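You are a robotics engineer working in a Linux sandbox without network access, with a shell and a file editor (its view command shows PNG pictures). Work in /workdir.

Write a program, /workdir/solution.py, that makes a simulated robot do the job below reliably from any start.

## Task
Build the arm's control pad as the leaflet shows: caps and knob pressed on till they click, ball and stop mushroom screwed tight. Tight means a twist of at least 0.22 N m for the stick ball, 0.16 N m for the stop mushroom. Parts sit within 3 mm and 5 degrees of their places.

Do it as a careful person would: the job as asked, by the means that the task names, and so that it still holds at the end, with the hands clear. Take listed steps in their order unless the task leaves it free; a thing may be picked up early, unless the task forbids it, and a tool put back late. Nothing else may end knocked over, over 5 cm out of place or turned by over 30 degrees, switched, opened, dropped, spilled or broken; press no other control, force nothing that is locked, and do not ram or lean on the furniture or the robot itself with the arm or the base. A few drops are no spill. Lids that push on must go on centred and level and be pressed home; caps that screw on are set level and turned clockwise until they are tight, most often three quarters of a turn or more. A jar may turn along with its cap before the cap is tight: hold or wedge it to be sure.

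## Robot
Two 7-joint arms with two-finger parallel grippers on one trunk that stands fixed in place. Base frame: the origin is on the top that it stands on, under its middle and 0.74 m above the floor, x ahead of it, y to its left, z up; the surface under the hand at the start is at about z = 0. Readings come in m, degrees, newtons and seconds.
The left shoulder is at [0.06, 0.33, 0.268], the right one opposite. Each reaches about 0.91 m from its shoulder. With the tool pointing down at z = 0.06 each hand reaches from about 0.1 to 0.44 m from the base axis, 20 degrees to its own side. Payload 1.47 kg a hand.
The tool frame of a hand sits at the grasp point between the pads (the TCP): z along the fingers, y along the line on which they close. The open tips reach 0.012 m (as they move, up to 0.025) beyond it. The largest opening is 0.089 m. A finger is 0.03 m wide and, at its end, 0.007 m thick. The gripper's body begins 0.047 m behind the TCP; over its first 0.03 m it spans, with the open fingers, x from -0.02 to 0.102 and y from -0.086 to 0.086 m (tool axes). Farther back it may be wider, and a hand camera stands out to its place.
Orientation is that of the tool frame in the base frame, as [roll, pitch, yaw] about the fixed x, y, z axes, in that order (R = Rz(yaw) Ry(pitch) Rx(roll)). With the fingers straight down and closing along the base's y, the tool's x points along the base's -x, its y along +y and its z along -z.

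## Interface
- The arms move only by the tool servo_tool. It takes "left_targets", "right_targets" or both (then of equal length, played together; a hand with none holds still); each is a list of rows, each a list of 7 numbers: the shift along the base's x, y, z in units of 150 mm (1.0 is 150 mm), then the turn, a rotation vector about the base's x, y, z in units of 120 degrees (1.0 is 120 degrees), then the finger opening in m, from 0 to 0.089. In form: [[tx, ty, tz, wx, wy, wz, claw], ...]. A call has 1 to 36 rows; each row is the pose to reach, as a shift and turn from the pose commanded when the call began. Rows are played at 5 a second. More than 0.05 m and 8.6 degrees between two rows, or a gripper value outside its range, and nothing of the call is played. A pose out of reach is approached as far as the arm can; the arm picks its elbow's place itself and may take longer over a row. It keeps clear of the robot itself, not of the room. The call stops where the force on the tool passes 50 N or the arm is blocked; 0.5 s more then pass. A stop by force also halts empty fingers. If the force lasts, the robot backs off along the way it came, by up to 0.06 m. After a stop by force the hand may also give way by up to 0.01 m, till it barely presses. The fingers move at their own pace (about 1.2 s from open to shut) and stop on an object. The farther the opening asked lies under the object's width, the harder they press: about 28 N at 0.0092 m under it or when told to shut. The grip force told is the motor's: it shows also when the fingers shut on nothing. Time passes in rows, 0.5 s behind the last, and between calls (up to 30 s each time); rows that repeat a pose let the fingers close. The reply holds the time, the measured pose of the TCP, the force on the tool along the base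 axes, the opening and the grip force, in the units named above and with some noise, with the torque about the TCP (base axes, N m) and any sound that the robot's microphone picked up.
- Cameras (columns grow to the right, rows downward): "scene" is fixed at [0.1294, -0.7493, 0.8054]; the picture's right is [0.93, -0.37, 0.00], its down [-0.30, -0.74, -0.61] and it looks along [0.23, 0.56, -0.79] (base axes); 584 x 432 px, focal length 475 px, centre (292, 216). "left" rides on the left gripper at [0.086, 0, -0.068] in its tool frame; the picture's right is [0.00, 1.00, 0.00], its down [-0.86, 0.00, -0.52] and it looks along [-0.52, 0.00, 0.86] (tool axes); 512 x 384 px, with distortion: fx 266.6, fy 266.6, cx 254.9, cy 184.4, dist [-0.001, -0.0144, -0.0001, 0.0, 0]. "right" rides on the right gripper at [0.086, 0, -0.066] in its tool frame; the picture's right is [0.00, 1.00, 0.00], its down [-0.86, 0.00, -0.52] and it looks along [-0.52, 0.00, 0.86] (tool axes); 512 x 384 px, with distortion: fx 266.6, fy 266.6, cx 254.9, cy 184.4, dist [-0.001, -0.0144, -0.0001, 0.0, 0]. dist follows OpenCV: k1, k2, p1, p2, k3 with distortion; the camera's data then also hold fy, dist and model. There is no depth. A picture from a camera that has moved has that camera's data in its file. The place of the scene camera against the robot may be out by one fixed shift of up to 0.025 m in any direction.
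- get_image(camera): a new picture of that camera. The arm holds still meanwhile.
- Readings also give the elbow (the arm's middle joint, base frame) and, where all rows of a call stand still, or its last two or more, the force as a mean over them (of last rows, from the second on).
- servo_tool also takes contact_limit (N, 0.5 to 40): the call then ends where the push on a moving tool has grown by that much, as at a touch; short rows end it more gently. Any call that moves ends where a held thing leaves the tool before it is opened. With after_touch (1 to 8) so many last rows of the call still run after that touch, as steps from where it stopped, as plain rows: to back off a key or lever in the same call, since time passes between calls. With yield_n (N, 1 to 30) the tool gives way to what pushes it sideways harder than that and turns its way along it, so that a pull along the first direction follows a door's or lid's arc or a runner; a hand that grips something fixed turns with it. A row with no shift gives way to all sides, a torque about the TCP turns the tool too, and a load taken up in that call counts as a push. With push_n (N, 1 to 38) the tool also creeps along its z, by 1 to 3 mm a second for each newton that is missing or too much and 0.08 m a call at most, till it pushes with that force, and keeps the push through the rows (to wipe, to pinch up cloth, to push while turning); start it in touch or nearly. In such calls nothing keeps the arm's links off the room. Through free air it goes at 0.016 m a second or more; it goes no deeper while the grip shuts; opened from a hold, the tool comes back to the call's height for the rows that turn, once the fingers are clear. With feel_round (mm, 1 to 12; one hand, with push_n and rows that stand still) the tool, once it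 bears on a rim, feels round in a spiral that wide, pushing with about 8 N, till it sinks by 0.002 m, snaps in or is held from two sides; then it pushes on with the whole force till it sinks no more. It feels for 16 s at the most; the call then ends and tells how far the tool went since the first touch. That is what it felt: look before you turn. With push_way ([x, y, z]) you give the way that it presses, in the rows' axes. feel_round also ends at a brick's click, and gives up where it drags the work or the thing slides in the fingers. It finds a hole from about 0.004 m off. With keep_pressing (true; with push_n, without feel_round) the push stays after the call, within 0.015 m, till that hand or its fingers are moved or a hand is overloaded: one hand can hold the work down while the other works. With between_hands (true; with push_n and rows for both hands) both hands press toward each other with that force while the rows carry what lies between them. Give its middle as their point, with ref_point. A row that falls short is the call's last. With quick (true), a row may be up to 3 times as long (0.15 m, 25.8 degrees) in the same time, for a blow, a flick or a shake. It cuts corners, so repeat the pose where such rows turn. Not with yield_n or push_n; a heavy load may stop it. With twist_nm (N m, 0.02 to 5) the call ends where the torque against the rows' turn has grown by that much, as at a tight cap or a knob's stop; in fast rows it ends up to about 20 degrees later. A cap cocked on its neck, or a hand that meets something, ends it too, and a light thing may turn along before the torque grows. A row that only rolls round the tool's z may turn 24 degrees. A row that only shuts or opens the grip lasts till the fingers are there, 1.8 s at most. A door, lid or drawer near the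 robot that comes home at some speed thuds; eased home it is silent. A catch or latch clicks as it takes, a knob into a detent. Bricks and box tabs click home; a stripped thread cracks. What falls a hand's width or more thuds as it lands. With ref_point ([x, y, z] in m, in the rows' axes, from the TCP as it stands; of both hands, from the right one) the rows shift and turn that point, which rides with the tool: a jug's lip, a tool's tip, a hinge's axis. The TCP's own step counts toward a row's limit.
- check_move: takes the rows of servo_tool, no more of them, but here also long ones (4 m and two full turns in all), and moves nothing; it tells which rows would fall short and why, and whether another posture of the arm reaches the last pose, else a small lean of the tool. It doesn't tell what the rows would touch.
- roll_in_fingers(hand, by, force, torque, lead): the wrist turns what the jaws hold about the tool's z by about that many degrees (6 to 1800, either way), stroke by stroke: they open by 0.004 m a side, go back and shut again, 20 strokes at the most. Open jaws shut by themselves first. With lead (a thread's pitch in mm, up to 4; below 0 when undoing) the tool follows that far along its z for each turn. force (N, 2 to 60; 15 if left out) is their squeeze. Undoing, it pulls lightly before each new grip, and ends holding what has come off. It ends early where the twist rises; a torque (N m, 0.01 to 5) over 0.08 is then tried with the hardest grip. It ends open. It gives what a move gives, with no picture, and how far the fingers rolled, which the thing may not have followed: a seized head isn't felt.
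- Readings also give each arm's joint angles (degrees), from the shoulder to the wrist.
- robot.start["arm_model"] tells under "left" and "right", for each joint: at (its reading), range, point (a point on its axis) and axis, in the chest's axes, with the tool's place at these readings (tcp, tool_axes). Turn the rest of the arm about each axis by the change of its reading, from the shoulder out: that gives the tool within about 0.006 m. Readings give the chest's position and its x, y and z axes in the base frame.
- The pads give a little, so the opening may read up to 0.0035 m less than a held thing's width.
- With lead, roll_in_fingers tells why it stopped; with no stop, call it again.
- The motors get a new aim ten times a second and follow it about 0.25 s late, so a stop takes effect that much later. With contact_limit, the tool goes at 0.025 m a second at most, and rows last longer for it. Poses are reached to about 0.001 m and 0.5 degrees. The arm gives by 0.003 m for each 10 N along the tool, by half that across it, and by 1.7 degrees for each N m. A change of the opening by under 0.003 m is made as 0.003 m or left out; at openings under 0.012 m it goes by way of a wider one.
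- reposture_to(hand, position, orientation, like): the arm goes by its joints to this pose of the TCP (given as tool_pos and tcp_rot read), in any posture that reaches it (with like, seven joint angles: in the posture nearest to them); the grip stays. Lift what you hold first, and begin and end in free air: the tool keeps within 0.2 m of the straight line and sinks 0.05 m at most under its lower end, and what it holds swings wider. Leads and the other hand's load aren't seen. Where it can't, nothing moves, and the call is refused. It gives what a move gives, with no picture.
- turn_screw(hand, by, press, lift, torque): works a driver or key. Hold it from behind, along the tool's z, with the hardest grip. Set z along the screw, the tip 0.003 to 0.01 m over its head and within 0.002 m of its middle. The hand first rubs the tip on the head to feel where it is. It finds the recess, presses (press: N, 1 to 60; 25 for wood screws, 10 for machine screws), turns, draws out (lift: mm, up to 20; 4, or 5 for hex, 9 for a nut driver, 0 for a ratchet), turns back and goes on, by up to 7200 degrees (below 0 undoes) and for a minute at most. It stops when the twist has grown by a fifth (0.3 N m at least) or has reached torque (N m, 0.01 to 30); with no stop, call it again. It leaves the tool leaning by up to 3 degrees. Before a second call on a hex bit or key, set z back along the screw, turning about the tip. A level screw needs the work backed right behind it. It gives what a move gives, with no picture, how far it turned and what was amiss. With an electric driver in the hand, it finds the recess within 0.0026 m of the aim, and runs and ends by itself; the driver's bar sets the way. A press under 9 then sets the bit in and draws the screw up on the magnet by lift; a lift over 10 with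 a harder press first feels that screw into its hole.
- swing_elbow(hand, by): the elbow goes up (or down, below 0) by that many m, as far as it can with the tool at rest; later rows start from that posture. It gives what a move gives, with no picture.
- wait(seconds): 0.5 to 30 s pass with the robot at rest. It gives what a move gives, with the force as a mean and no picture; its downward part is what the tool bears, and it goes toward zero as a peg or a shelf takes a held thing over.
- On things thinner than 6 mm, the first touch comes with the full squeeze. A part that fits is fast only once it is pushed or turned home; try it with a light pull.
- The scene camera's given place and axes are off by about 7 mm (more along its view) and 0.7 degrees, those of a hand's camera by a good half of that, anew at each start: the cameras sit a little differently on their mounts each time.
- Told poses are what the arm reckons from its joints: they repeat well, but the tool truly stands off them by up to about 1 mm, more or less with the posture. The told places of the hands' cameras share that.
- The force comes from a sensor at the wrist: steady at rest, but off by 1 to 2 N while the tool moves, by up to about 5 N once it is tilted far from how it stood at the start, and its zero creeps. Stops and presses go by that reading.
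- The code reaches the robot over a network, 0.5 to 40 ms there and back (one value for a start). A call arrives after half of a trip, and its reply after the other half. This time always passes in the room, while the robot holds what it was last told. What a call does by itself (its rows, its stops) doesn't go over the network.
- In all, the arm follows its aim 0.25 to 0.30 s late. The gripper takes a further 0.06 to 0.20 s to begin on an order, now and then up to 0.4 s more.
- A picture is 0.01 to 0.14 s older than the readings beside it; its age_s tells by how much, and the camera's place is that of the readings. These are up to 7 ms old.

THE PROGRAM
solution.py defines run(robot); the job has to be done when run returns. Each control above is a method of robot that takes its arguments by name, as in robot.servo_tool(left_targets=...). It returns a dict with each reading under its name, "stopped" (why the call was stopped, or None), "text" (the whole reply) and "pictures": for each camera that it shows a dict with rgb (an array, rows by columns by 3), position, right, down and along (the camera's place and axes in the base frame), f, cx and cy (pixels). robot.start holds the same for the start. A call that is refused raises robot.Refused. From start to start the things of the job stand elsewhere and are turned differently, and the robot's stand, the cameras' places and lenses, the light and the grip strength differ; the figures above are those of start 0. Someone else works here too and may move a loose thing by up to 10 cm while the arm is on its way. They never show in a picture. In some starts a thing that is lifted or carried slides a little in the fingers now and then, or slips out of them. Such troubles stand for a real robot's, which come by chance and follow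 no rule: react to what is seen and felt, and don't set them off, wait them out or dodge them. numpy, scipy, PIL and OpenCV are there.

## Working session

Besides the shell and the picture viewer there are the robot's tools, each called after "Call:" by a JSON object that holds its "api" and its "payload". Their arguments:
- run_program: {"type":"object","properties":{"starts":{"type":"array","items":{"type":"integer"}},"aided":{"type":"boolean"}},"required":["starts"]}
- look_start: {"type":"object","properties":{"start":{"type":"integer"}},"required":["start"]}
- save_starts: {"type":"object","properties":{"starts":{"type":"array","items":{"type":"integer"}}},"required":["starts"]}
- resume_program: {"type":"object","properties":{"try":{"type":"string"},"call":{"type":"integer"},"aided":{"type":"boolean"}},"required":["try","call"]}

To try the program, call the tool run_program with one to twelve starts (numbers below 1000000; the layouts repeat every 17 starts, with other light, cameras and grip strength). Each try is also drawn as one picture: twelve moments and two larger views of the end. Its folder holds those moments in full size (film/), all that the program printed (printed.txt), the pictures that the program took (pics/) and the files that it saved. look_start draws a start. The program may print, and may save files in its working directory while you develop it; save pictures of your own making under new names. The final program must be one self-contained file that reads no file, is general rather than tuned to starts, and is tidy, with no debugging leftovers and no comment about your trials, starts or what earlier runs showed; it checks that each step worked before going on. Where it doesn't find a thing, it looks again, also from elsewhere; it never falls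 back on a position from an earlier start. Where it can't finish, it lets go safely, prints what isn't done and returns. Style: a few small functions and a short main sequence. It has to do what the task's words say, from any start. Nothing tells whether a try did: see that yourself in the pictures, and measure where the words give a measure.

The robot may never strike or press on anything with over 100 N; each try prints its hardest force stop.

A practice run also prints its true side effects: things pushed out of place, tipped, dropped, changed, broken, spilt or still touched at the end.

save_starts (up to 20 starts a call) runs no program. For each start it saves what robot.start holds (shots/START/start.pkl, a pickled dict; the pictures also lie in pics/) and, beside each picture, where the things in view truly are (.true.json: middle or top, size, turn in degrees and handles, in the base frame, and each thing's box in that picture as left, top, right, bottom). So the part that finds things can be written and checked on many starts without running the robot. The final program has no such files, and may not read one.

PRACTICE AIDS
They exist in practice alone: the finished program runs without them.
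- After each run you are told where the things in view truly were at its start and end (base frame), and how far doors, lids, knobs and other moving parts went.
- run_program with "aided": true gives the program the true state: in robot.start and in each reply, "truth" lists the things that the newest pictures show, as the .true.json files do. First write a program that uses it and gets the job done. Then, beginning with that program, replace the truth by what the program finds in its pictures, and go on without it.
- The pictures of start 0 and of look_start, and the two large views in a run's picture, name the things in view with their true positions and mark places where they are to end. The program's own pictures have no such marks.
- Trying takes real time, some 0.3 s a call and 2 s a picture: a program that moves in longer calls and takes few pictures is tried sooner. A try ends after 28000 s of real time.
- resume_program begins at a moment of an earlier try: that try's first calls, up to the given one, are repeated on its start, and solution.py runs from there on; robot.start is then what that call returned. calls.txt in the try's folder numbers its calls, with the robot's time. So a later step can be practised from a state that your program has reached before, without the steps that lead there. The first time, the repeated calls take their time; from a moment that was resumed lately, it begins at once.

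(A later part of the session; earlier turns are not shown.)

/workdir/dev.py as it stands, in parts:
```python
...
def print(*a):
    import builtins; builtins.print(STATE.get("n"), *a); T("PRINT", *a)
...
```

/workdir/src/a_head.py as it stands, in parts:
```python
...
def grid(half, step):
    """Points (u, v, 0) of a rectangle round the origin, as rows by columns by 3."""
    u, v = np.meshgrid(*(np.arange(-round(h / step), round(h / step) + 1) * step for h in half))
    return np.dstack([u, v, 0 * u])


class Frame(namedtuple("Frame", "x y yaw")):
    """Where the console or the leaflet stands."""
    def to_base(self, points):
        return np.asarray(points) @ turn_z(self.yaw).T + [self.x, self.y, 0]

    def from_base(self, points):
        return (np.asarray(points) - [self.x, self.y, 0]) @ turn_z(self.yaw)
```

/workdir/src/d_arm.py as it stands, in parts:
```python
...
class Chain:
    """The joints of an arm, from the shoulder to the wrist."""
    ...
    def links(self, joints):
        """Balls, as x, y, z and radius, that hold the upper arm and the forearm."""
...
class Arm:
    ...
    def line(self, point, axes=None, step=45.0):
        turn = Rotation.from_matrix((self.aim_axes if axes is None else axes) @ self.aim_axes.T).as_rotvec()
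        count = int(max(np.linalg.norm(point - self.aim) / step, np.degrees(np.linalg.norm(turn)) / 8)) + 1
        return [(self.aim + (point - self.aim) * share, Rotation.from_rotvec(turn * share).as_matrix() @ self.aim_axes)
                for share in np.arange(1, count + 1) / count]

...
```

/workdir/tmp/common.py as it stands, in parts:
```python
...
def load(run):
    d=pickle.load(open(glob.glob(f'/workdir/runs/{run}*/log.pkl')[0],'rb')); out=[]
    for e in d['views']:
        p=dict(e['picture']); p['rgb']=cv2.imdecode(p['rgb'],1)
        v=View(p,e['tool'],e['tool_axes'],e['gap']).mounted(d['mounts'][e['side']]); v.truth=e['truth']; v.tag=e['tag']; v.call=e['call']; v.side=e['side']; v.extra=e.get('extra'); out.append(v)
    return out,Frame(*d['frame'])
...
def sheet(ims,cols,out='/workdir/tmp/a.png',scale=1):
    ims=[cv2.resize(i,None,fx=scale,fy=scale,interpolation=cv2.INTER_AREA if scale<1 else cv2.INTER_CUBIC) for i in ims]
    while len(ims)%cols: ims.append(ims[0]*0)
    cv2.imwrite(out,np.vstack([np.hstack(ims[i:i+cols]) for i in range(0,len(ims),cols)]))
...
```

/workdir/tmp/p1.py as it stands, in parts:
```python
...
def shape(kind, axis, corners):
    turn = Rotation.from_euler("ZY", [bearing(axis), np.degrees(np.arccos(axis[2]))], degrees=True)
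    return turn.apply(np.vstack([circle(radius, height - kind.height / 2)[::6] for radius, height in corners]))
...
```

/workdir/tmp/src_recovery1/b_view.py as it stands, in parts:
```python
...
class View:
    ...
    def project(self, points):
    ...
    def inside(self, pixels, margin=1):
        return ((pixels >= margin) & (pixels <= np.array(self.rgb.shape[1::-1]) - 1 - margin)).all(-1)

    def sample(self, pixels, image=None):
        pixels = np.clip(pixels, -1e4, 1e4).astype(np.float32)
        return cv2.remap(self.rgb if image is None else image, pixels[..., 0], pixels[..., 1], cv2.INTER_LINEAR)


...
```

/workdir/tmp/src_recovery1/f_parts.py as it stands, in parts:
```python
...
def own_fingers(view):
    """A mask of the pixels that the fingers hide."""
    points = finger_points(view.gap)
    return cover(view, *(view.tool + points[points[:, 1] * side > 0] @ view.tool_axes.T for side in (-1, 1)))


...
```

Call:
{"api": "run_program", "payload": {"starts": [808,809,811,812,813,814,815], "aided": true}}

```text
start 808: the program ran to its end; ended at 575 s after 344 calls; force stops 0; side effects: none; picture: runs/051_start808/film.png
truly, at the start (base frame, m): pad console middle [0.36, -0.2, 0.04], turned -90.0 degrees; button ring middle [0.184, -0.288, 0.006], turned -118.0 degrees; button ring middle [0.181, -0.199, 0.006], turned -39.0 degrees; button ring middle [0.209, 0.023, 0.006], turned -147.0 degrees; button ring middle [0.494, -0.261, 0.006], turned 65.0 degrees; button ring middle [0.369, 0.057, 0.006], turned 158.0 degrees; dust disc middle [0.442, 0.009, 0.006], turned 144.0 degrees; stick sleeve middle [0.331, -0.506, 0.011], turned -134.0 degrees; stop collar middle [0.393, -0.422, 0.006], turned 135.0 degrees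; button cap middle [0.091, -0.039, 0.01], turned -87.0 degrees; button cap middle [0.311, -0.4, 0.01], turned 82.0 degrees; button cap middle [0.277, 0.163, 0.01], turned -23.0 degrees; button cap middle [0.286, -0.469, 0.01], turned -87.0 degrees; button cap middle [0.149, -0.041, 0.01], turned -70.0 degrees; stick ball middle [0.485, -0.184, 0.016], turned 29.0 degrees; speed knob middle [0.243, -0.09, 0.01], turned 167.0 degrees
truly, at the end (base frame, m): pad console middle [0.36, -0.2, 0.04], turned -90.0 degrees; button ring middle [0.324, -0.25, 0.042], turned -38.0 degrees; button ring middle [0.382, -0.251, 0.042], turned 11.0 degrees; button ring middle [0.325, -0.3, 0.042], turned -126.0 degrees; button ring middle [0.383, -0.2, 0.042], turned 106.0 degrees; button ring middle [0.324, -0.2, 0.042], turned -49.0 degrees; dust disc middle [0.442, 0.009, 0.006], turned 144.0 degrees; stick sleeve middle [0.331, -0.506, 0.011], turned -134.0 degrees; stop collar middle [0.393, -0.422, 0.006], turned 135.0 degrees; button cap middle [0.362, -0.224, 0.046], turned 179.0 degrees; button cap middle [0.311, -0.4, 0.01], turned 82.0 degrees; button cap middle [0.277, 0.163, 0.01], turned -23.0 degrees; button cap middle [0.382, -0.2, 0.055], turned 35.0 degrees; button cap middle [0.382, -0.25, 0.055], turned -3.0 degrees; stick ball middle [0.485, -0.184, 0.016], turned 29.0 degrees; stop mushroom middle [0.211, -0.448, 0.014], turned -20.0 degrees
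67 DROP ring way
68 Trying again: the ring is no longer in the fingers.
88 fit 1.1  [-31  18  46] t15 true 23 e2
120 fit 1.8  [-207   -4    6] t0 true 0 e1
126 Trying again: the fingers did not get down beside the ring.
321 DROP green cap post
322 Trying again: the green cap is no longer in the fingers.
342 fit 2.5  [24  0 46] t180 true 180 e0
342 Stopped: the green cap lies where no hand gets at it. Not done: green cap on GRIP, amber cap on DROP, blue cap on TURN, knob on SPEED, collar on STOP, mushroom on STOP, dust disc on MOVE, sleeve on MOVE, ball on MOVE
344 {'get_image': [86.0, 95.0], 'reposture_to': [89.0, 238.0], 'servo_tool': [169.0, 337.0]} cpu 151 pictures 85 real 855 sim 575

start 809: the program ran to its end; ended at 1458 s after 822 calls; force stops 0; side effects: none; picture: runs/051_start809/film.png
truly, at the start (base frame, m): pad console middle [0.354, -0.229, 0.04], turned -93.0 degrees; button ring middle [0.583, -0.489, 0.006], turned 68.0 degrees; button ring middle [0.513, -0.13, 0.006], turned -49.0 degrees; button ring middle [0.474, 0.062, 0.006], turned 144.0 degrees; button ring middle [0.503, -0.325, 0.006], turned -10.0 degrees; button ring middle [0.312, -0.012, 0.006], turned -68.0 degrees; dust disc middle [0.06, -0.091, 0.006], turned -84.0 degrees; stick sleeve middle [0.48, -0.438, 0.011], turned -159.0 degrees; button cap middle [0.225, -0.194, 0.01], turned 97.0 degrees; button cap middle [0.23, -0.493, 0.01], turned 29.0 degrees; button cap middle [0.174, -0.196, 0.01], turned 165.0 degrees; button cap middle [0.169, -0.085, 0.01], turned 135.0 degrees; stick ball middle [0.407, -0.452, 0.016], turned 74.0 degrees; stop mushroom middle [0.317, -0.445, 0.014], turned 3.0 degrees; speed knob middle [0.556, 0.114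, 0.01], turned 133.0 degrees; leaflet middle [0.664, -0.224, 0.133], turned -94.0 degrees
truly, at the end (base frame, m): pad console middle [0.354, -0.229, 0.04], turned -93.0 degrees; button ring middle [0.318, -0.226, 0.042], turned -108.0 degrees; button ring middle [0.376, -0.23, 0.042], turned -7.0 degrees; button ring middle [0.313, -0.326, 0.042], turned -171.0 degrees; button ring middle [0.373, -0.279, 0.042], turned 26.0 degrees; button ring middle [0.315, -0.277, 0.042], turned -32.0 degrees; dust disc middle [0.337, -0.143, 0.042], turned -80.0 degrees; stick sleeve middle [0.337, -0.142, 0.059], turned 122.0 degrees; stop collar middle [0.384, -0.342, 0.042], turned 89.0 degrees; button cap middle [0.318, -0.227, 0.055], turned 35.0 degrees; button cap middle [0.315, -0.277, 0.055], turned 160.0 degrees; button cap middle [0.312, -0.326, 0.055], turned 89.0 degrees; button cap middle [0.376, -0.23, 0.055], turned -154.0 degrees; button cap middle [0.373, -0.28, 0.055], turned 156.0 degrees; stick ball middle [0.337, -0.142, 0.085], turned -25.0 degrees; stop mushroom middle [0.384, -0.342, 0.063], turned 137.0 degrees
34 DROP ring post
35 Trying again: the ring is no longer in the fingers.
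70 DROP ring post
71 Trying again: the ring is no longer in the fingers.
400 DROP collar post
401 Trying again: the collar is no longer in the fingers.
433 > ['heard: thud'] at [112.  35. 140.]
433 DROP mushroom way
434 Trying again: the mushroom is no longer in the fingers.
455 fit 2.4  [259 -36  13] t180 true 180 e2
487 fit 1.3  [233 -73  20] t90 true 90 e1
518 fit 1.5  [229 -65  18] t60 true 57 e2
550 fit 1.8  [224 -68  14] t0 true 0 e1
591 DROP dust disc way
592 Trying again: the dust disc is no longer in the fingers.
612 fit 2.1  [-104 -157    6] t180 true 180 e1
635 fit 2.2  [-104 -156    7] t180 true 180 e1
679 fit 1.7  [-245  -60    6] t0 true 0 e1
711 DROP sleeve way
712 Trying again: the sleeve is no longer in the fingers.
732 fit 1.3  [-35   2  45] t180 true 0 e2
764 fit 1.7  [-120 -180   10] t180 true 0 e2
820 The control pad is built.
822 {'get_image': [186.0, 204.0], 'reposture_to': [212.0, 566.0], 'servo_tool': [413.0, 851.0], 'roll_in_fingers': [3.0, 238.0]} cpu 166 pictures 185 real 2055 sim 1458

start 811: the program ran to its end; ended at 835 s after 470 calls; force stops 0; side effects: pressed on partition with the arm or base; picture: runs/051_start811/film.png
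truly, at the start (base frame, m): pad console middle [0.325, 0.17, 0.04], turned -135.0 degrees; button ring middle [0.28, 0.307, 0.006], turned 51.0 degrees; button ring middle [0.709, 0.24, 0.006], turned -45.0 degrees; button ring middle [0.422, 0.369, 0.006], turned 47.0 degrees; button ring middle [0.329, 0.38, 0.006], turned -180.0 degrees; dust disc middle [0.567, 0.427, 0.006], turned -133.0 degrees; stick sleeve middle [0.431, 0.096, 0.011], turned 95.0 degrees; stop collar middle [0.157, -0.175, 0.006], turned 171.0 degrees; button cap middle [0.377, 0.018, 0.01], turned 95.0 degrees; button cap middle [0.091, 0.104, 0.01], turned -13.0 degrees; button cap middle [0.482, 0.119, 0.01], turned -35.0 degrees; button cap middle [0.212, 0.362, 0.01], turned -16.0 degrees; button cap middle [0.52, 0.336, 0.01], turned 6.0 degrees; stick ball middle [0.283, -0.055, 0.016], turned 106.0 degrees; stop mushroom middle [0.167, 0.281, 0.014], turned 153.0 degrees; speed knob middle [0.257, 0.409, 0.01], turned -146.0 degrees
truly, at the end (base frame, m): pad console middle [0.325, 0.17, 0.04], turned -135.0 degrees; button ring middle [0.3, 0.195, 0.042], turned -86.0 degrees; button ring middle [0.341, 0.154, 0.042], turned -17.0 degrees; button ring middle [0.264, 0.16, 0.042], turned -41.0 degrees; button ring middle [0.409, 0.321, 0.016], turned 34.0 degrees; button ring middle [0.306, 0.119, 0.042], turned -149.0 degrees; dust disc middle [0.567, 0.427, 0.006], turned -133.0 degrees; stick sleeve middle [0.431, 0.096, 0.011], turned 95.0 degrees; stop collar middle [0.157, -0.175, 0.006], turned 171.0 degrees; button cap middle [0.377, 0.018, 0.01], turned 95.0 degrees; button cap middle [0.091, 0.104, 0.01], turned -13.0 degrees; button cap middle [0.482, 0.119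, 0.01], turned -35.0 degrees; button cap middle [0.212, 0.362, 0.01], turned -16.0 degrees; button cap middle [0.52, 0.336, 0.01], turned 6.0 degrees; stick ball middle [0.283, -0.055, 0.016], turned 106.0 degrees; stop mushroom middle [0.167, 0.281, 0.014], turned 153.0 degrees
 at [342.  21. 204.]
363 Trying again: the right arm was stopped on its way (stopped (right hand): the arm was blocked (upper arm on something outside); the commanded pose is now the measured one).
378 > ['the right upper arm leant on something, up to 200 N'] at [341.  21. 203.]
378 Trying again: the right arm was stopped on its way (stopped (right hand): the arm was blocked (upper arm on something outside); the commanded pose is now the measured one).
379 > ['the right upper arm leant on something, up to 17 N'] at [181. -24. 530.]
393 > ['the right upper arm leant on something, up to 209 N'] at [343.  20. 203.]
393 Trying again: the right arm was stopped on its way (stopped (right hand): the arm was blocked (upper arm on something outside); the commanded pose is now the measured one).
408 > ['the right upper arm leant on something, up to 192 N'] at [341.  21. 204.]
408 Trying again: the right arm was stopped on its way (stopped (right hand): the arm was blocked (upper arm on something outside); the commanded pose is now the measured one).
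423 > ['the right upper arm leant on something, up to 135 N'] at [340.  21. 203.]
423 Trying again: the right arm was stopped on its way (stopped (right hand): the arm was blocked (upper arm on something outside); the commanded pose is now the measured one).
438 > ['the right upper arm leant on something, up to 387 N'] at [350.  16. 204.]
438 Trying again: the right arm was stopped on its way (stopped (right hand): the arm was blocked (upper arm on something outside); the commanded pose is now the measured one).
453 > ['the right upper arm leant on something, up to 197 N'] at [341.  20. 204.]
453 Trying again: the right arm was stopped on its way (stopped (right hand): the arm was blocked (upper arm on something outside); the commanded pose is now the measured one).
468 > ['the right upper arm leant on something, up to 182 N'] at [341.  20. 204.]
468 Trying again: the right arm was stopped on its way (stopped (right hand): the arm was blocked (upper arm on something outside); the commanded pose is now the measured one).
468 Stopped: the ring does not get home on the TURN post. Not done: ring on TURN, white cap on HOME, purple cap on SLOW, green cap on GRIP, amber cap on DROP, blue cap on TURN, knob on SPEED, collar on STOP, mushroom on STOP, dust disc on MOVE, sleeve on MOVE, ball on MOVE
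470 {'get_image': [105.0, 114.0], 'reposture_to': [286.0, 655.0], 'servo_tool': [79.0, 139.0]} cpu 145 pictures 104 real 1076 sim 835

start 812: the program ran to its end; ended at 1647 s after 926 calls; force stops 0; side effects: none; picture: runs/051_start812/film.png
truly, at the start (base frame, m): pad console middle [0.309, 0.176, 0.04], turned -136.0 degrees; button ring middle [0.237, -0.109, 0.006], turned 80.0 degrees; button ring middle [0.221, 0.381, 0.006], turned 123.0 degrees; button ring middle [0.672, 0.25, 0.006], turned -154.0 degrees; button ring middle [0.264, 0.329, 0.006], turned -126.0 degrees; button ring middle [0.428, 0.345, 0.006], turned -39.0 degrees; dust disc middle [0.327, 0.396, 0.006], turned -14.0 degrees; stick sleeve middle [0.334, -0.01, 0.011], turned 55.0 degrees; stop collar middle [0.411, 0.028, 0.006], turned 133.0 degrees; button cap middle [0.52, 0.312, 0.01], turned 34.0 degrees; button cap middle [0.289, -0.053, 0.01], turned 29.0 degrees; button cap middle [0.244, 0.443, 0.01], turned -109.0 degrees; button cap middle [0.11, -0.022, 0.01], turned 165.0 degrees; button cap middle [0.513, 0.126, 0.01], turned -35.0 degrees; stick ball middle [0.077, 0.17, 0.016], turned -87.0 degrees; stop mushroom middle [0.159, 0.059, 0.014], turned 40.0 degrees
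truly, at the end (base frame, m): pad console middle [0.309, 0.176, 0.04], turned -136.0 degrees; button ring middle [0.283, 0.202, 0.042], turned -169.0 degrees; button ring middle [0.248, 0.168, 0.042], turned 37.0 degrees; button ring middle [0.212, 0.133, 0.042], turned 167.0 degrees; button ring middle [0.324, 0.161, 0.042], turned -77.0 degrees; button ring middle [0.288, 0.126, 0.042], turned 163.0 degrees; dust disc middle [0.355, 0.251, 0.042], turned -159.0 degrees; stick sleeve middle [0.356, 0.25, 0.059], turned -7.0 degrees; stop collar middle [0.253, 0.072, 0.042], turned 107.0 degrees; button cap middle [0.284, 0.202, 0.055], turned 80.0 degrees; button cap middle [0.248, 0.168, 0.055], turned 113.0 degrees; button cap middle [0.212, 0.133, 0.055], turned -89.0 degrees; button cap middle [0.324, 0.16, 0.055], turned -96.0 degrees; button cap middle [0.288, 0.126, 0.055], turned -36.0 degrees; stick ball middle [0.355, 0.251, 0.085], turned -167.0 degrees; stop mushroom middle [0.253, 0.073, 0.063], turned 35.0 degrees
59 DROP ring way
60 Trying again: the ring is no longer in the fingers.
80 fit 1.8  [-121  -15   41] t0 true 0 e1
112 fit 1.9  [-210  -30    7] t0 true 0 e1
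167 DROP ring way
168 Trying again: the ring is no longer in the fingers.
188 fit 2.0  [ -33 -132    6] t0 true 180 e1
197 fit 0.9  [-165 -146    6] t0
216 fit 0.2  [145 239  14] t30
225 fit 1.8  [249 153   6] t0 true 0 e1
257 fit 2.0  [270 120   6] t0 true 0 e0
308 DROP ring post
309 Trying again: the ring is no longer in the fingers.
388 DROP white cap way
389 Trying again: the white cap is no longer in the fingers.
409 fit 1.4  [71 39 50] t30 true 14 e2
440 fit 2.0  [278  89  10] t0 true 0 e0
519 DROP amber cap way
520 Trying again: the amber cap is no longer in the fingers.
540 fit 2.4  [80 21 50] t150 true 152 e2
574 fit 1.9  [259 122  14] t60 true 55 e1
607 fit 2.3  [234  95  10] t0 true 0 e0
647 DROP blue cap post
648 Trying again: the blue cap is no longer in the fingers.
726 > ['heard: thud'] at [111.  35. 140.]
726 DROP collar way
727 Trying again: the collar is no longer in the fingers.
748 fit 2.5  [ 51 141   7] t0 true 0 e1
783 DROP mushroom post
784 Trying again: the mushroom is no longer in the fingers.
813 DROP dust disc post
814 Trying again: the dust disc is no longer in the fingers.
851 DROP sleeve post
852 Trying again: the sleeve is no longer in the fingers.
923 The control pad is built.
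926 {'get_image': [217.0, 250.0], 'reposture_to': [239.0, 675.0], 'servo_tool': [467.0, 922.0], 'roll_in_fingers': [3.0, 229.0]} cpu 187 pictures 216 real 2289 sim 1647

start 813: the program ran to its end; ended at 1819 s after 1019 calls; force stops 0; side effects: none; picture: runs/051_start813/film.png
truly, at the start (base frame, m): pad console middle [0.336, 0.094, 0.04], turned -135.0 degrees; button ring middle [0.171, -0.175, 0.006], turned -43.0 degrees; button ring middle [0.249, 0.284, 0.006], turned 149.0 degrees; button ring middle [0.448, 0.016, 0.006], turned 142.0 degrees; button ring middle [0.325, -0.108, 0.006], turned 136.0 degrees; button ring middle [0.544, 0.33, 0.006], turned 173.0 degrees; dust disc middle [0.589, 0.226, 0.006], turned -82.0 degrees; stick sleeve middle [0.19, -0.062, 0.011], turned -86.0 degrees; stop collar middle [0.277, -0.225, 0.006], turned 177.0 degrees; button cap middle [0.19, 0.179, 0.01], turned 26.0 degrees; button cap middle [0.12, -0.025, 0.01], turned 168.0 degrees; button cap middle [0.386, -0.022, 0.01], turned -61.0 degrees; button cap middle [0.084, -0.111, 0.01], turned -24.0 degrees; button cap middle [0.349, 0.296, 0.01], turned 46.0 degrees; stick ball middle [0.084, -0.216, 0.016], turned 69.0 degrees; stop mushroom middle [0.013, 0.199, 0.014], turned 61.0 degrees
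truly, at the end (base frame, m): pad console middle [0.336, 0.094, 0.04], turned -135.0 degrees; button ring middle [0.275, 0.083, 0.042], turned 151.0 degrees; button ring middle [0.241, 0.048, 0.042], turned -55.0 degrees; button ring middle [0.352, 0.078, 0.042], turned -85.0 degrees; button ring middle [0.317, 0.043, 0.042], turned -107.0 degrees; button ring middle [0.311, 0.119, 0.042], turned -60.0 degrees; dust disc middle [0.38, 0.17, 0.042], turned 158.0 degrees; stick sleeve middle [0.294, 0.065, 0.047], turned -79.0 degrees; stop collar middle [0.283, -0.011, 0.042], turned -63.0 degrees; button cap middle [0.31, 0.119, 0.055], turned 171.0 degrees; button cap middle [0.275, 0.083, 0.055], turned -130.0 degrees; button cap middle [0.24, 0.048, 0.055], turned 32.0 degrees; button cap middle [0.352, 0.078, 0.055], turned 106.0 degrees; button cap middle [0.317, 0.043, 0.055], turned -14.0 degrees; stick ball middle [0.084, -0.216, 0.016], turned 69.0 degrees; stop mushroom middle [0.283, -0.011, 0.063], turned 24.0 degrees
52 DROP ring way
53 Trying again: the ring is no longer in the fingers.
74 fit 1.8  [138 117   7] t0 true 0 e1
83 fit 0.9  [ 48 117  10] t15
101 fit 0.9  [-271   86    6] t0
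119 fit 1.9  [308  70   6] t0 true 0 e1
128 fit 0.1  [145 257  17] t60
137 fit 0.5  [268 184  10] t15
146 fit 0.0  [124 214  17] t120
181 fit 1.8  [-315  -18    7] t0 true 0 e1
229 DROP ring post
230 Trying again: the ring is no longer in the fingers.
240 Trying again: the ring has moved in the fingers.
267 fit 1.8  [-238  -29    6] t0 true 0 e1
277 > ['heard: thud'] at [208.  68. 123.]
277 Trying again: the ring is no longer in the fingers.
298 fit 1.9  [245  75   6] t0 true 0 e1
329 > ['heard: thud'] at [155.  45. 123.]
329 Trying again: the ring is no longer in the fingers.
350 fit 1.6  [166  68   6] t0 true 0 e1
381 fit 1.9  [211  90   6] t0 true 0 e1
393 Trying again: the ring has moved in the fingers.
420 fit 1.8  [-238  -31    6] t0 true 0 e1
476 DROP white cap post
477 Trying again: the white cap is no longer in the fingers.
510 DROP purple cap way
511 Trying again: the purple cap is no longer in the fingers.
532 fit 2.1  [-42  -8  45] t0 true 0 e1
555 fit 2.1  [-43  -8  45] t0 true 0 e1
587 fit 2.2  [-240  -30   10] t0 true 0 e0
660 DROP amber cap post
661 Trying again: the amber cap is no longer in the fingers.
821 DROP mushroom way
822 Trying again: the mushroom is no longer in the fingers.
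843 fit -0.2  [-24 -86  23] t45
889 fit 1.7  [-16 -73  51] t15 true 0 e2
898 not bare [-150. -180.    6.]
922 fit 1.7  [-145 -186   15] t15 true 0 e2
963 DROP dust disc post
964 Trying again: the dust disc is no longer in the fingers.
996 DROP sleeve way
997 Trying again: the sleeve is no longer in the fingers.
1017 fit 0.8  [ 50 -12  45] t180 true 0 e2
1017 Stopped: the sleeve lies where no hand gets at it. Not done: sleeve on MOVE, ball on MOVE
1019 {'get_image': [283.0, 303.0], 'reposture_to': [338.0, 910.0], 'servo_tool': [396.0, 806.0], 'roll_in_fingers': [2.0, 109.0]} cpu 299 pictures 282 real 2456 sim 1819

start 814: the program ran to its end; ended at 1987 s after 1146 calls; force stops 0; side effects: none; picture: runs/051_start814/film.png
truly, at the start (base frame, m): pad console middle [0.36, -0.2, 0.04], turned -90.0 degrees; button ring middle [0.281, -0.461, 0.006], turned 166.0 degrees; button ring middle [0.174, 0.105, 0.006], turned -93.0 degrees; button ring middle [0.111, -0.204, 0.006], turned -157.0 degrees; button ring middle [0.437, -0.513, 0.006], turned 86.0 degrees; button ring middle [0.326, -0.007, 0.006], turned 103.0 degrees; dust disc middle [0.228, -0.024, 0.006], turned -98.0 degrees; stick sleeve middle [0.243, -0.107, 0.011], turned 176.0 degrees; stop collar middle [0.228, -0.289, 0.006], turned 13.0 degrees; button cap middle [0.358, 0.164, 0.01], turned -16.0 degrees; button cap middle [0.522, -0.487, 0.01], turned 98.0 degrees; button cap middle [0.489, -0.204, 0.01], turned -70.0 degrees; button cap middle [0.1, -0.136, 0.01], turned -3.0 degrees; button cap middle [0.143, -0.066, 0.01], turned -39.0 degrees; stick ball middle [0.211, -0.213, 0.016], turned -86.0 degrees; stop mushroom middle [0.36, -0.407, 0.014], turned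 107.0 degrees
truly, at the end (base frame, m): pad console middle [0.36, -0.2, 0.04], turned -90.0 degrees; button ring middle [0.324, -0.199, 0.042], turned -60.0 degrees; button ring middle [0.324, -0.299, 0.042], turned -77.0 degrees; button ring middle [0.324, -0.25, 0.042], turned -136.0 degrees; button ring middle [0.381, -0.25, 0.042], turned -154.0 degrees; button ring middle [0.382, -0.199, 0.042], turned 112.0 degrees; dust disc middle [0.338, -0.115, 0.042], turned 113.0 degrees; stick sleeve middle [0.265, -0.121, 0.008], turned 71.0 degrees; stop collar middle [0.397, -0.311, 0.042], turned 93.0 degrees; button cap middle [0.324, -0.2, 0.055], turned -166.0 degrees; button cap middle [0.324, -0.25, 0.055], turned -152.0 degrees; button cap middle [0.324, -0.3, 0.055], turned -6.0 degrees; button cap middle [0.382, -0.2, 0.055], turned 10.0 degrees; button cap middle [0.382, -0.25, 0.055], turned 58.0 degrees; stick ball middle [0.211, -0.213, 0.016], turned -86.0 degrees; stop mushroom middle [0.396, -0.312, 0.063], turned -80.0 degrees
85 Trying again: the ring is not where it was seen.
88 Trying again: the ring is not where it was seen.
202 DROP purple cap way
203 Trying again: the purple cap is no longer in the fingers.
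223 fit 1.6  [57 -4 51] t60 true 63 e1
254 fit 2.3  [ 264 -103   10] t0 true 0 e0
297 DROP green cap post
298 Trying again: the green cap is no longer in the fingers.
318 fit 2.6  [-54 -25  46] t180 true 180 e1
352 fit 1.5  [-226  -41   15] t90 true 90 e1
384 fit 2.2  [-240  -32   10] t0 true 0 e0
410 Trying again: the amber cap is not where it was seen.
423 DROP amber cap post
424 Trying again: the amber cap is no longer in the fingers.
480 DROP knob way
481 Trying again: the knob is no longer in the fingers.
501 fit 2.3  [-273  158   11] t90 true 90 e1
533 fit 2.4  [-239   58   10] t0 true 0 e0
616 DROP mushroom post
617 Trying again: the mushroom is no longer in the fingers.
638 fit 2.5  [40 54 50] t180 true 180 e1
660 fit 2.5  [41 55 50] t180 true 180 e1
692 fit 1.3  [223  34  20] t90 true 90 e1
725 fit 1.8  [232  33  16] t15 true 0 e2
790 DROP sleeve way
791 Trying again: the sleeve is no longer in the fingers.
811 fit 0.2  [  17 -138   12] t15
820 fit 0.2  [ 4 36 49] t135
841 fit 0.1  [-155  197    8] t90
851 fit 0.2  [-101  199    7] t90
861 fit 0.2  [  4 201   7] t90
879 fit 0.4  [107 -21  48] t120
888 fit 0.2  [ 57 -25  48] t15
897 fit 0.2  [132  48  47] t75
933 fit 0.3  [107 204   8] t90
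943 fit 0.2  [ 61 203   7] t90
953 fit 0.0  [101 227  39] t75
988 fit 0.1  [ 157 -244   12] t165
1037 fit 0.1  [564 347   7] t90
1144 Stopped: no sleeve stands on the table. Not done: sleeve on MOVE, ball on MOVE
1146 {'get_image': [325.0, 343.0], 'reposture_to': [434.0, 1060.0], 'servo_tool': [386.0, 807.0], 'roll_in_fingers': [1.0, 122.0]} cpu 254 pictures 324 real 2622 sim 1987

start 815: the program ran to its end; ended at 1782 s after 988 calls; force stops 0; side effects: none; picture: runs/051_start815/film.png
truly, at the start (base frame, m): pad console middle [0.292, -0.063, 0.04], turned -46.0 degrees; button ring middle [0.536, -0.096, 0.006], turned 50.0 degrees; button ring middle [0.215, -0.187, 0.006], turned -85.0 degrees; button ring middle [0.097, -0.054, 0.006], turned -72.0 degrees; button ring middle [0.167, -0.269, 0.006], turned 33.0 degrees; button ring middle [-0.092, 0.132, 0.006], turned 51.0 degrees; dust disc middle [0.24, 0.185, 0.006], turned 42.0 degrees; stop collar middle [0.47, -0.23, 0.006], turned -120.0 degrees; button cap middle [0.058, 0.077, 0.01], turned 18.0 degrees; button cap middle [0.331, -0.29, 0.01], turned 110.0 degrees; button cap middle [0.362, 0.042, 0.01], turned 124.0 degrees; button cap middle [0.483, -0.141, 0.01], turned 117.0 degrees; button cap middle [0.161, -0.146, 0.01], turned 119.0 degrees; stick ball middle [0.451, -0.026, 0.016], turned -53.0 degrees; stop mushroom middle [0.046, -0.173, 0.014], turned 16.0 degrees; speed knob middle [0.133, 0.062, 0.01], turned -91.0 degrees
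truly, at the end (base frame, m): pad console middle [0.292, -0.063, 0.04], turned -46.0 degrees; button ring middle [0.342, -0.084, 0.042], turned -173.0 degrees; button ring middle [0.308, -0.048, 0.042], turned -133.0 degrees; button ring middle [0.335, -0.16, 0.042], turned 78.0 degrees; dust disc middle [0.218, -0.018, 0.042], turned -47.0 degrees; stick sleeve middle [0.217, -0.017, 0.059], turned -63.0 degrees; stop collar middle [0.395, -0.119, 0.042], turned 2.0 degrees; button cap middle [0.301, -0.124, 0.055], turned -135.0 degrees; button cap middle [0.335, -0.16, 0.055], turned -152.0 degrees; button cap middle [0.308, -0.048, 0.055], turned -84.0 degrees; button cap middle [0.343, -0.084, 0.055], turned 161.0 degrees; stick ball middle [0.217, -0.017, 0.085], turned 93.0 degrees; stop mushroom middle [0.396, -0.119, 0.063], turned -39.0 degrees; speed knob middle [0.287, 0.017, 0.05], turned 144.0 degrees
113 DROP ring way
114 Trying again: the ring is no longer in the fingers.
135 fit 1.8  [-32 -78  42] t0 true 0 e0
168 fit 1.9  [ 240 -209    6] t0 true 0 e1
329 DROP amber cap way
330 Trying again: the amber cap is no longer in the fingers.
351 fit 2.2  [101 -72  46] t0 true 0 e1
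383 fit 2.2  [ 238 -120   10] t0 true 0 e1
476 DROP collar post
477 Trying again: the collar is no longer in the fingers.
527 DROP mushroom way
528 Trying again: the mushroom is no longer in the fingers.
558 fit 2.2  [349 -67  13] t180 true 180 e1
592 fit 1.3  [237 -14  21] t90 true 90 e1
624 fit 1.8  [236  -6  16] t15 true 0 e2
663 > ['heard: thud'] at [-85. -23. 139.]
663 DROP dust disc way
664 Trying again: the dust disc is no longer in the fingers.
684 fit 1.8  [-168  114    6] t0 true 0 e1
733 DROP sleeve post
734 Trying again: the sleeve is no longer in the fingers.
768 > ['heard: thud'] at [-85. -24. 139.]
768 DROP ball way
769 Trying again: the ball is no longer in the fingers.
820 fit 1.8  [132 115  16] t150 true 159 e2
864 fit 1.6  [234  97  18] t30 true 47 e0
907 fit 1.6  [248  83  19] t45 true 47 e1
952 fit 1.6  [236  95  17] t15 true 0 e2
986 The control pad is built.
988 {'get_image': [239.0, 263.0], 'reposture_to': [287.0, 768.0], 'servo_tool': [459.0, 978.0], 'roll_in_fingers': [3.0, 268.0]} cpu 210 pictures 238 real 2526 sim 1782
```

View /workdir/runs/051_start811/film.png

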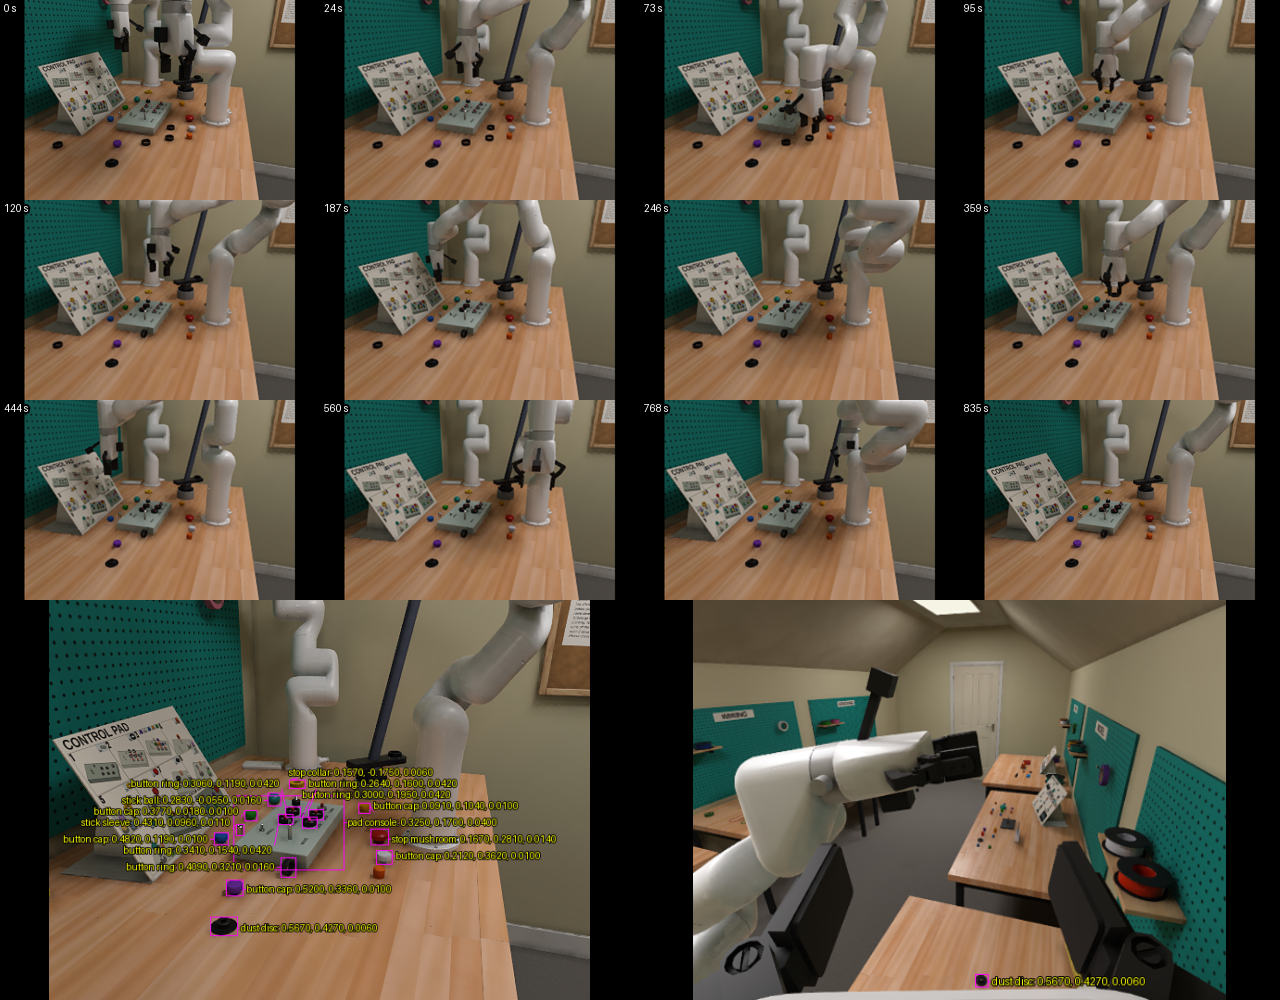

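```bash
cd /workdir; head -20 runs/051_start811/printed.txt | cut -c1-130; n=$(grep -n "leant" runs/051_start811/trace.txt | head -1 | cut -d: -f1); sed -n "$((n-16)),$((n+14))p" runs/051_start811/trace.txt | cut -c1-150; grep STEP runs/051_start811/trace.txt | tail -1
```

```text
75 > ['heard: thud'] at [  0. -37. 140.]
75 DROP ring way
76 Trying again: the ring is no longer in the fingers.
105 fit 0.9  [191 125  16] t0
116 fit 0.1  [182 237  17] t105
136 fit 2.1  [ 251 -253    6] t0 true 0 e1
145 fit 2.1  [ 251 -254    6] t0 true 0 e1
179 fit 2.0  [233  29   6] t0 true 0 e1
303 > ['the right upper arm leant on something, up to 162 N'] at [337.  25. 204.]
303 Trying again: the right arm was stopped on its way (stopped (right hand): the arm was blocked (upper arm on something outside)
318 > ['the right upper arm leant on something, up to 160 N'] at [341.  21. 203.]
318 Trying again: the right arm was stopped on its way (stopped (right hand): the arm was blocked (upper arm on something outside)
333 > ['the right upper arm leant on something, up to 204 N'] at [341.  20. 203.]
333 Trying again: the right arm was stopped on its way (stopped (right hand): the arm was blocked (upper arm on something outside)
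348 > ['the right upper arm leant on something, up to 114 N'] at [340.  22. 203.]
348 Trying again: the right arm was stopped on its way (stopped (right hand): the arm was blocked (upper arm on something outside)
363 > ['the right upper arm leant on something, up to 203 N'] at [342.  21. 204.]
363 Trying again: the right arm was stopped on its way (stopped (right hand): the arm was blocked (upper arm on something outside)
378 > ['the right upper arm leant on something, up to 200 N'] at [341.  21. 203.]
378 Trying again: the right arm was stopped on its way (stopped (right hand): the arm was blocked (upper arm on something outside)
      J [ 93. -36.  -4. 105.  -2. 130.   0.] off [-0.28  0.35  0.15]
295 534 l fetch/search/look_at T [ 62.3  13.1 423.9] f [-0.3 -0.4  0.3] tz 0.02 g 88.7 tilt 13.0  
      J [ 47. -17.  -3. 100.  -1. 110.   2.] off [-0.19  0.01  0.14]
296 536 l fetch/search/look_at T [-266.1   14.   337.8] f [-0.2 -0.   0.7] tz 0.01 g 88.7 tilt 6.6  
      J [  9.   3. -11.  95.  -0.  89.   0.] off [-0.43  0.38 -0.08]
297 539 l fetch/search/look_at T [-508.9 -330.8  219.9] f [ 0.2 -0.1  0.2] tz 0.01 g 88.7 tilt 0.2  
      J [-48.  22.   0.  90.  -0.  68.   0.] off [ 0.45 -0.63 -0.1 ]
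298 LOOK 81 fetch/search/look_at
299 542 l search/look_at/park T [-392.7   45.7  577.1] f [ 0.1 -0.5  0.2] tz -0.03 g 88.7 tilt 49.9  
      J [-9. -8.  1. 92. -0. 46.  0.] off [ 0.61  1.36 -0.67]
300 544 l search/look_at/park T [ -5.2  20.8 899.3] f [-0.2  0.1  0.7] tz 0.0 g 88.7 tilt 100.0  
      J [ 31. -39.   0.  96.   1.  23.  -1.] off [ 1.83 -0.82 -0.7 ]
301 547 r fetch/search/look_at T [ 87.1  44.6 497.6] f [1.8 1.7 1.5] tz 0.2 g 88.7 tilt 50.1  
      J [ 58. -33.   1. 127.   2.  36.  -1.] off [-0.31  0.27  0.41]
302 549 r fetch/search/look_at T [250.9  86.5 140.4] f [-0.6 -0.   0.5] tz -0.01 g 88.7 tilt 0.1  
      J [ 58. -27.   1. 158.   1.  49.  -0.] off [0.65 0.9  0.4 ]
303 551 r fetch/search/look_at T [337.1  24.6 203.6] f [-0.6 -0.2  0.4] tz -0.01 g 88.7 tilt 1.9 stopped (): the arm was blocked (upper arm on somethi
      J [ 65. -48.  11. 159.  11.  68. -14.] off [ 92.77  52.35 -16.4 ]
PRINT > ['the right upper arm leant on something, up to 162 N'] at [337.  25. 204.]
PRINT Trying again: the right arm was stopped on its way (stopped (right hand): the arm was blocked (upper arm on something outside); the commanded po
304 554 r search/look_at/park T [176.7 -19.  531.7] f [1.4 1.9 1.5] tz 0.2 g 88.7 tilt 50.5  hardest press of base, trunk or arm so far: 151 N | stops
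      J [ 62. -44.   6. 127.   6.  46.  -7.] off [-0.72 -0.12  0.51]
305 556 r search/look_at/park T [226.2  65.9 899.6] f [ 4.6  3.1 -0.4] tz 0.44 g 88.7 tilt 99.9  hardest press of base, trunk or arm so far: 151 N | s
      J [ 61. -39.   1.  96.   1.  24.  -1.] off [-0.56  0.9  -0.4 ]
306 558 l fetch/search/look_at T [-214.4  -70.2  539.8] f [ 0.  -0.3  0.3] tz -0.01 g 88.7 tilt 50.1  hardest press of base, trunk or arm so far: 151 
      J [ -6. -50.  -0. 129.   0.  51.  -0.] off [ 0.35 -0.33  0.98]
307 560 l fetch/search/look_at T [-121.7 -297.8  220.3] f [ 0.4 -0.4  0.1] tz 0.01 g 88.7 tilt 0.2  hardest press of base, trunk or arm so far: 151 N 
      J [-44. -62.   0. 162.   0.  79.   0.] off [-0.62 -1.14  0.3 ]
308 LOOK 82 fetch/search/look_at
309 564 l fetch/search/look_at T [ -44.2 -145.3  220.6] f [-0.  -0.2  0. ] tz 0.0 g 88.7 tilt 0.2  hardest press of base, trunk or arm so far: 151 N |
      J [  8. -62.   0. 162.   0.  79.   0.] off [ 0.56 -0.35  0.45]
==== STEP ring TURN [ 326.02  169.75 -134.48]
```

```bash
cd /workdir; export OMP_NUM_THREADS=1; cat > tmp/t67.py <<'E'
exec(open('/workdir/tmp/common.py').read())
import collections
rows={}
for d in glob.glob('shots/*/'):
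    n=int(d.split('/')[1]); T={}
    for f in glob.glob(d+'pics/*.true.json'):
        j=json.load(open(f)); j=j if isinstance(j,list) else j.get('things') or list(j.values())[0]
        for t in j:
            if t['size'][0]>0.06 or 'spool' in t['name']: T[t['name']]=t
    rows.setdefault(n%17,{}).setdefault(n,T)
for k in sorted(rows):
    for n,T in list(rows[k].items())[:2]:
        if 'pad console' not in T: continue
        c=T['pad console']; yk=[x for x in c if 'turn' in x or 'yaw' in x][0]; F=Frame(c['centre'][0]*1000,c['centre'][1]*1000,c[yk])
        print(k,n,np.array(F).round(),'R',F.from_base([60,-330,0])[:2].round(),{a[:9]:(*F.from_base(np.array(t['centre'])*1000).round().astype(int).tolist()[:2],round((t[yk]-F.yaw+180)%360-180)) for a,t in T.items() if a not in('pad console','leaflet')})
s=pickle.load(open(glob.glob('shots/*/start.pkl')[0],'rb')); ch=Chain(s,'right'); F=Frame(325,170,-135)
for J in ([65,-48,11,159,11,68,-14],[61,-39,1,96,1,24,-1]):
    L=ch.links(np.array(J,float)); P=F.from_base(L[:,:3]); i=P[:,0].argmax(); print(P[i].round(),P[i,0]+60)
E
python3 tmp/t67.py
```

```text
0 17 [ 352. -195.  -87.] R [ 120. -299.] {}
0 0 [ 352. -195.  -87.] R [ 120. -299.] {}
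1 35 [ 354.  194. -134.] R [581. 153.] {}
1 18 [ 354.  194. -134.] R [581. 153.] {}
2 2 [ 360. -250.  -90.] R [  80. -300.] {}
2 19 [ 360. -250.  -90.] R [  80. -300.] {}
3 3 [ 356. -300.  -90.] R [  30. -296.] {}
3 20 [ 356. -300.  -90.] R [  30. -296.] {}
4 21 [ 352. -212.  -97.] R [ 153. -275.] {}
4 4 [ 352. -212.  -97.] R [ 153. -275.] {}
5 5 [ 316.  163. -134.] R [532. 158.] {}
5 22 [ 316.  163. -134.] R [532. 158.] {}
6 23 [ 348.  111. -135.] R [515. 108.] {}
6 6 [ 348.  111. -135.] R [515. 108.] {}
7 24 [ 340. -221.  -88.] R [  99. -284.] {}
7 7 [ 340. -221.  -88.] R [  99. -284.] {}
8 8 [ 354. -201.  -91.] R [ 134. -292.] {}
8 25 [ 354. -201.  -91.] R [ 134. -292.] {}
9 26 [ 360. -200.  -90.] R [ 130. -300.] {}
9 9 [ 360. -200.  -90.] R [ 130. -300.] {}
10 27 [ 354. -229.  -93.] R [ 116. -288.] {}
10 10 [ 354. -229.  -93.] R [ 116. -288.] {}
11 11 [ 346. -211.  -92.] R [ 129. -282.] {}
11 28 [ 346. -211.  -92.] R [ 129. -282.] {}
12 29 [ 325.  170. -135.] R [541. 166.] {}
12 12 [ 325.  170. -135.] R [541. 166.] {}
13 13 [ 309.  176. -136.] R [531. 191.] {}
13 30 [ 309.  176. -136.] R [531. 191.] {}
14 14 [ 336.   94. -135.] R [495. 105.] {}
14 31 [ 336.   94. -135.] R [495. 105.] {}
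15 15 [ 360. -200.  -90.] R [ 130. -300.] {}
15 32 [ 360. -200.  -90.] R [ 130. -300.] {}
16 33 [292. -63. -46.] R [  31. -352.] {}
16 16 [292. -63. -46.] R [  31. -352.] {}
[766. 202. 458.] 825.8304757689402
[732. 176. 593.] 791.8351909443937
```

```bash
cd /workdir; export OMP_NUM_THREADS=1; cat > tmp/t68.py <<'E'
exec(open('/workdir/tmp/common.py').read())
# top-down mosaics of the table in the console's frame, from logged hand views
done={}
for r in sorted(glob.glob('runs/0[345]*/log.pkl'),reverse=True):
    n=int(r.split('start')[1].split('/')[0])%17
    if n in done or n not in (1,5,6,12,13,14,16,3): continue
    V,f=load(r.split('/')[1]); P=f.to_base(grid((500,500),2.5)+[500,0,0])[::-1]; acc=np.zeros((*P.shape[:2],3)); w=np.zeros(P.shape[:2])
    for v in V:
        if v.tool[2]<120: continue
        px=v.project(P); ok=v.inside(px)&((P-v.origin)@v.axes[:,2]>50)&(v.sample(px,own_fingers(v))<0.5); d=np.linalg.norm(P-v.origin,axis=-1); k=ok*(300/d)**6
        acc+=v.sample(px)*k[...,None]; w+=k
    im=np.uint8(acc/(w[...,None]+1e-9))[...,::-1].copy()
    for u in (600,700,800,900): cv2.line(im,(int(u/2.5),0),(int(u/2.5),12),(0,0,255),1); cv2.line(im,(int(u/2.5),190),(int(u/2.5),200),(0,0,255),1); cv2.putText(im,str(u),(int(u/2.5)-12,24),0,0.35,(0,0,255))
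    cv2.putText(im,f"{n}",(5,20),0,0.6,(255,255,255),2); done[n]=im
sheet(list(done.values()),4,scale=0.85); print(list(done))
E
python3 tmp/t68.py
```

```text
[16, 14, 13, 12, 5, 6, 3, 1]
```

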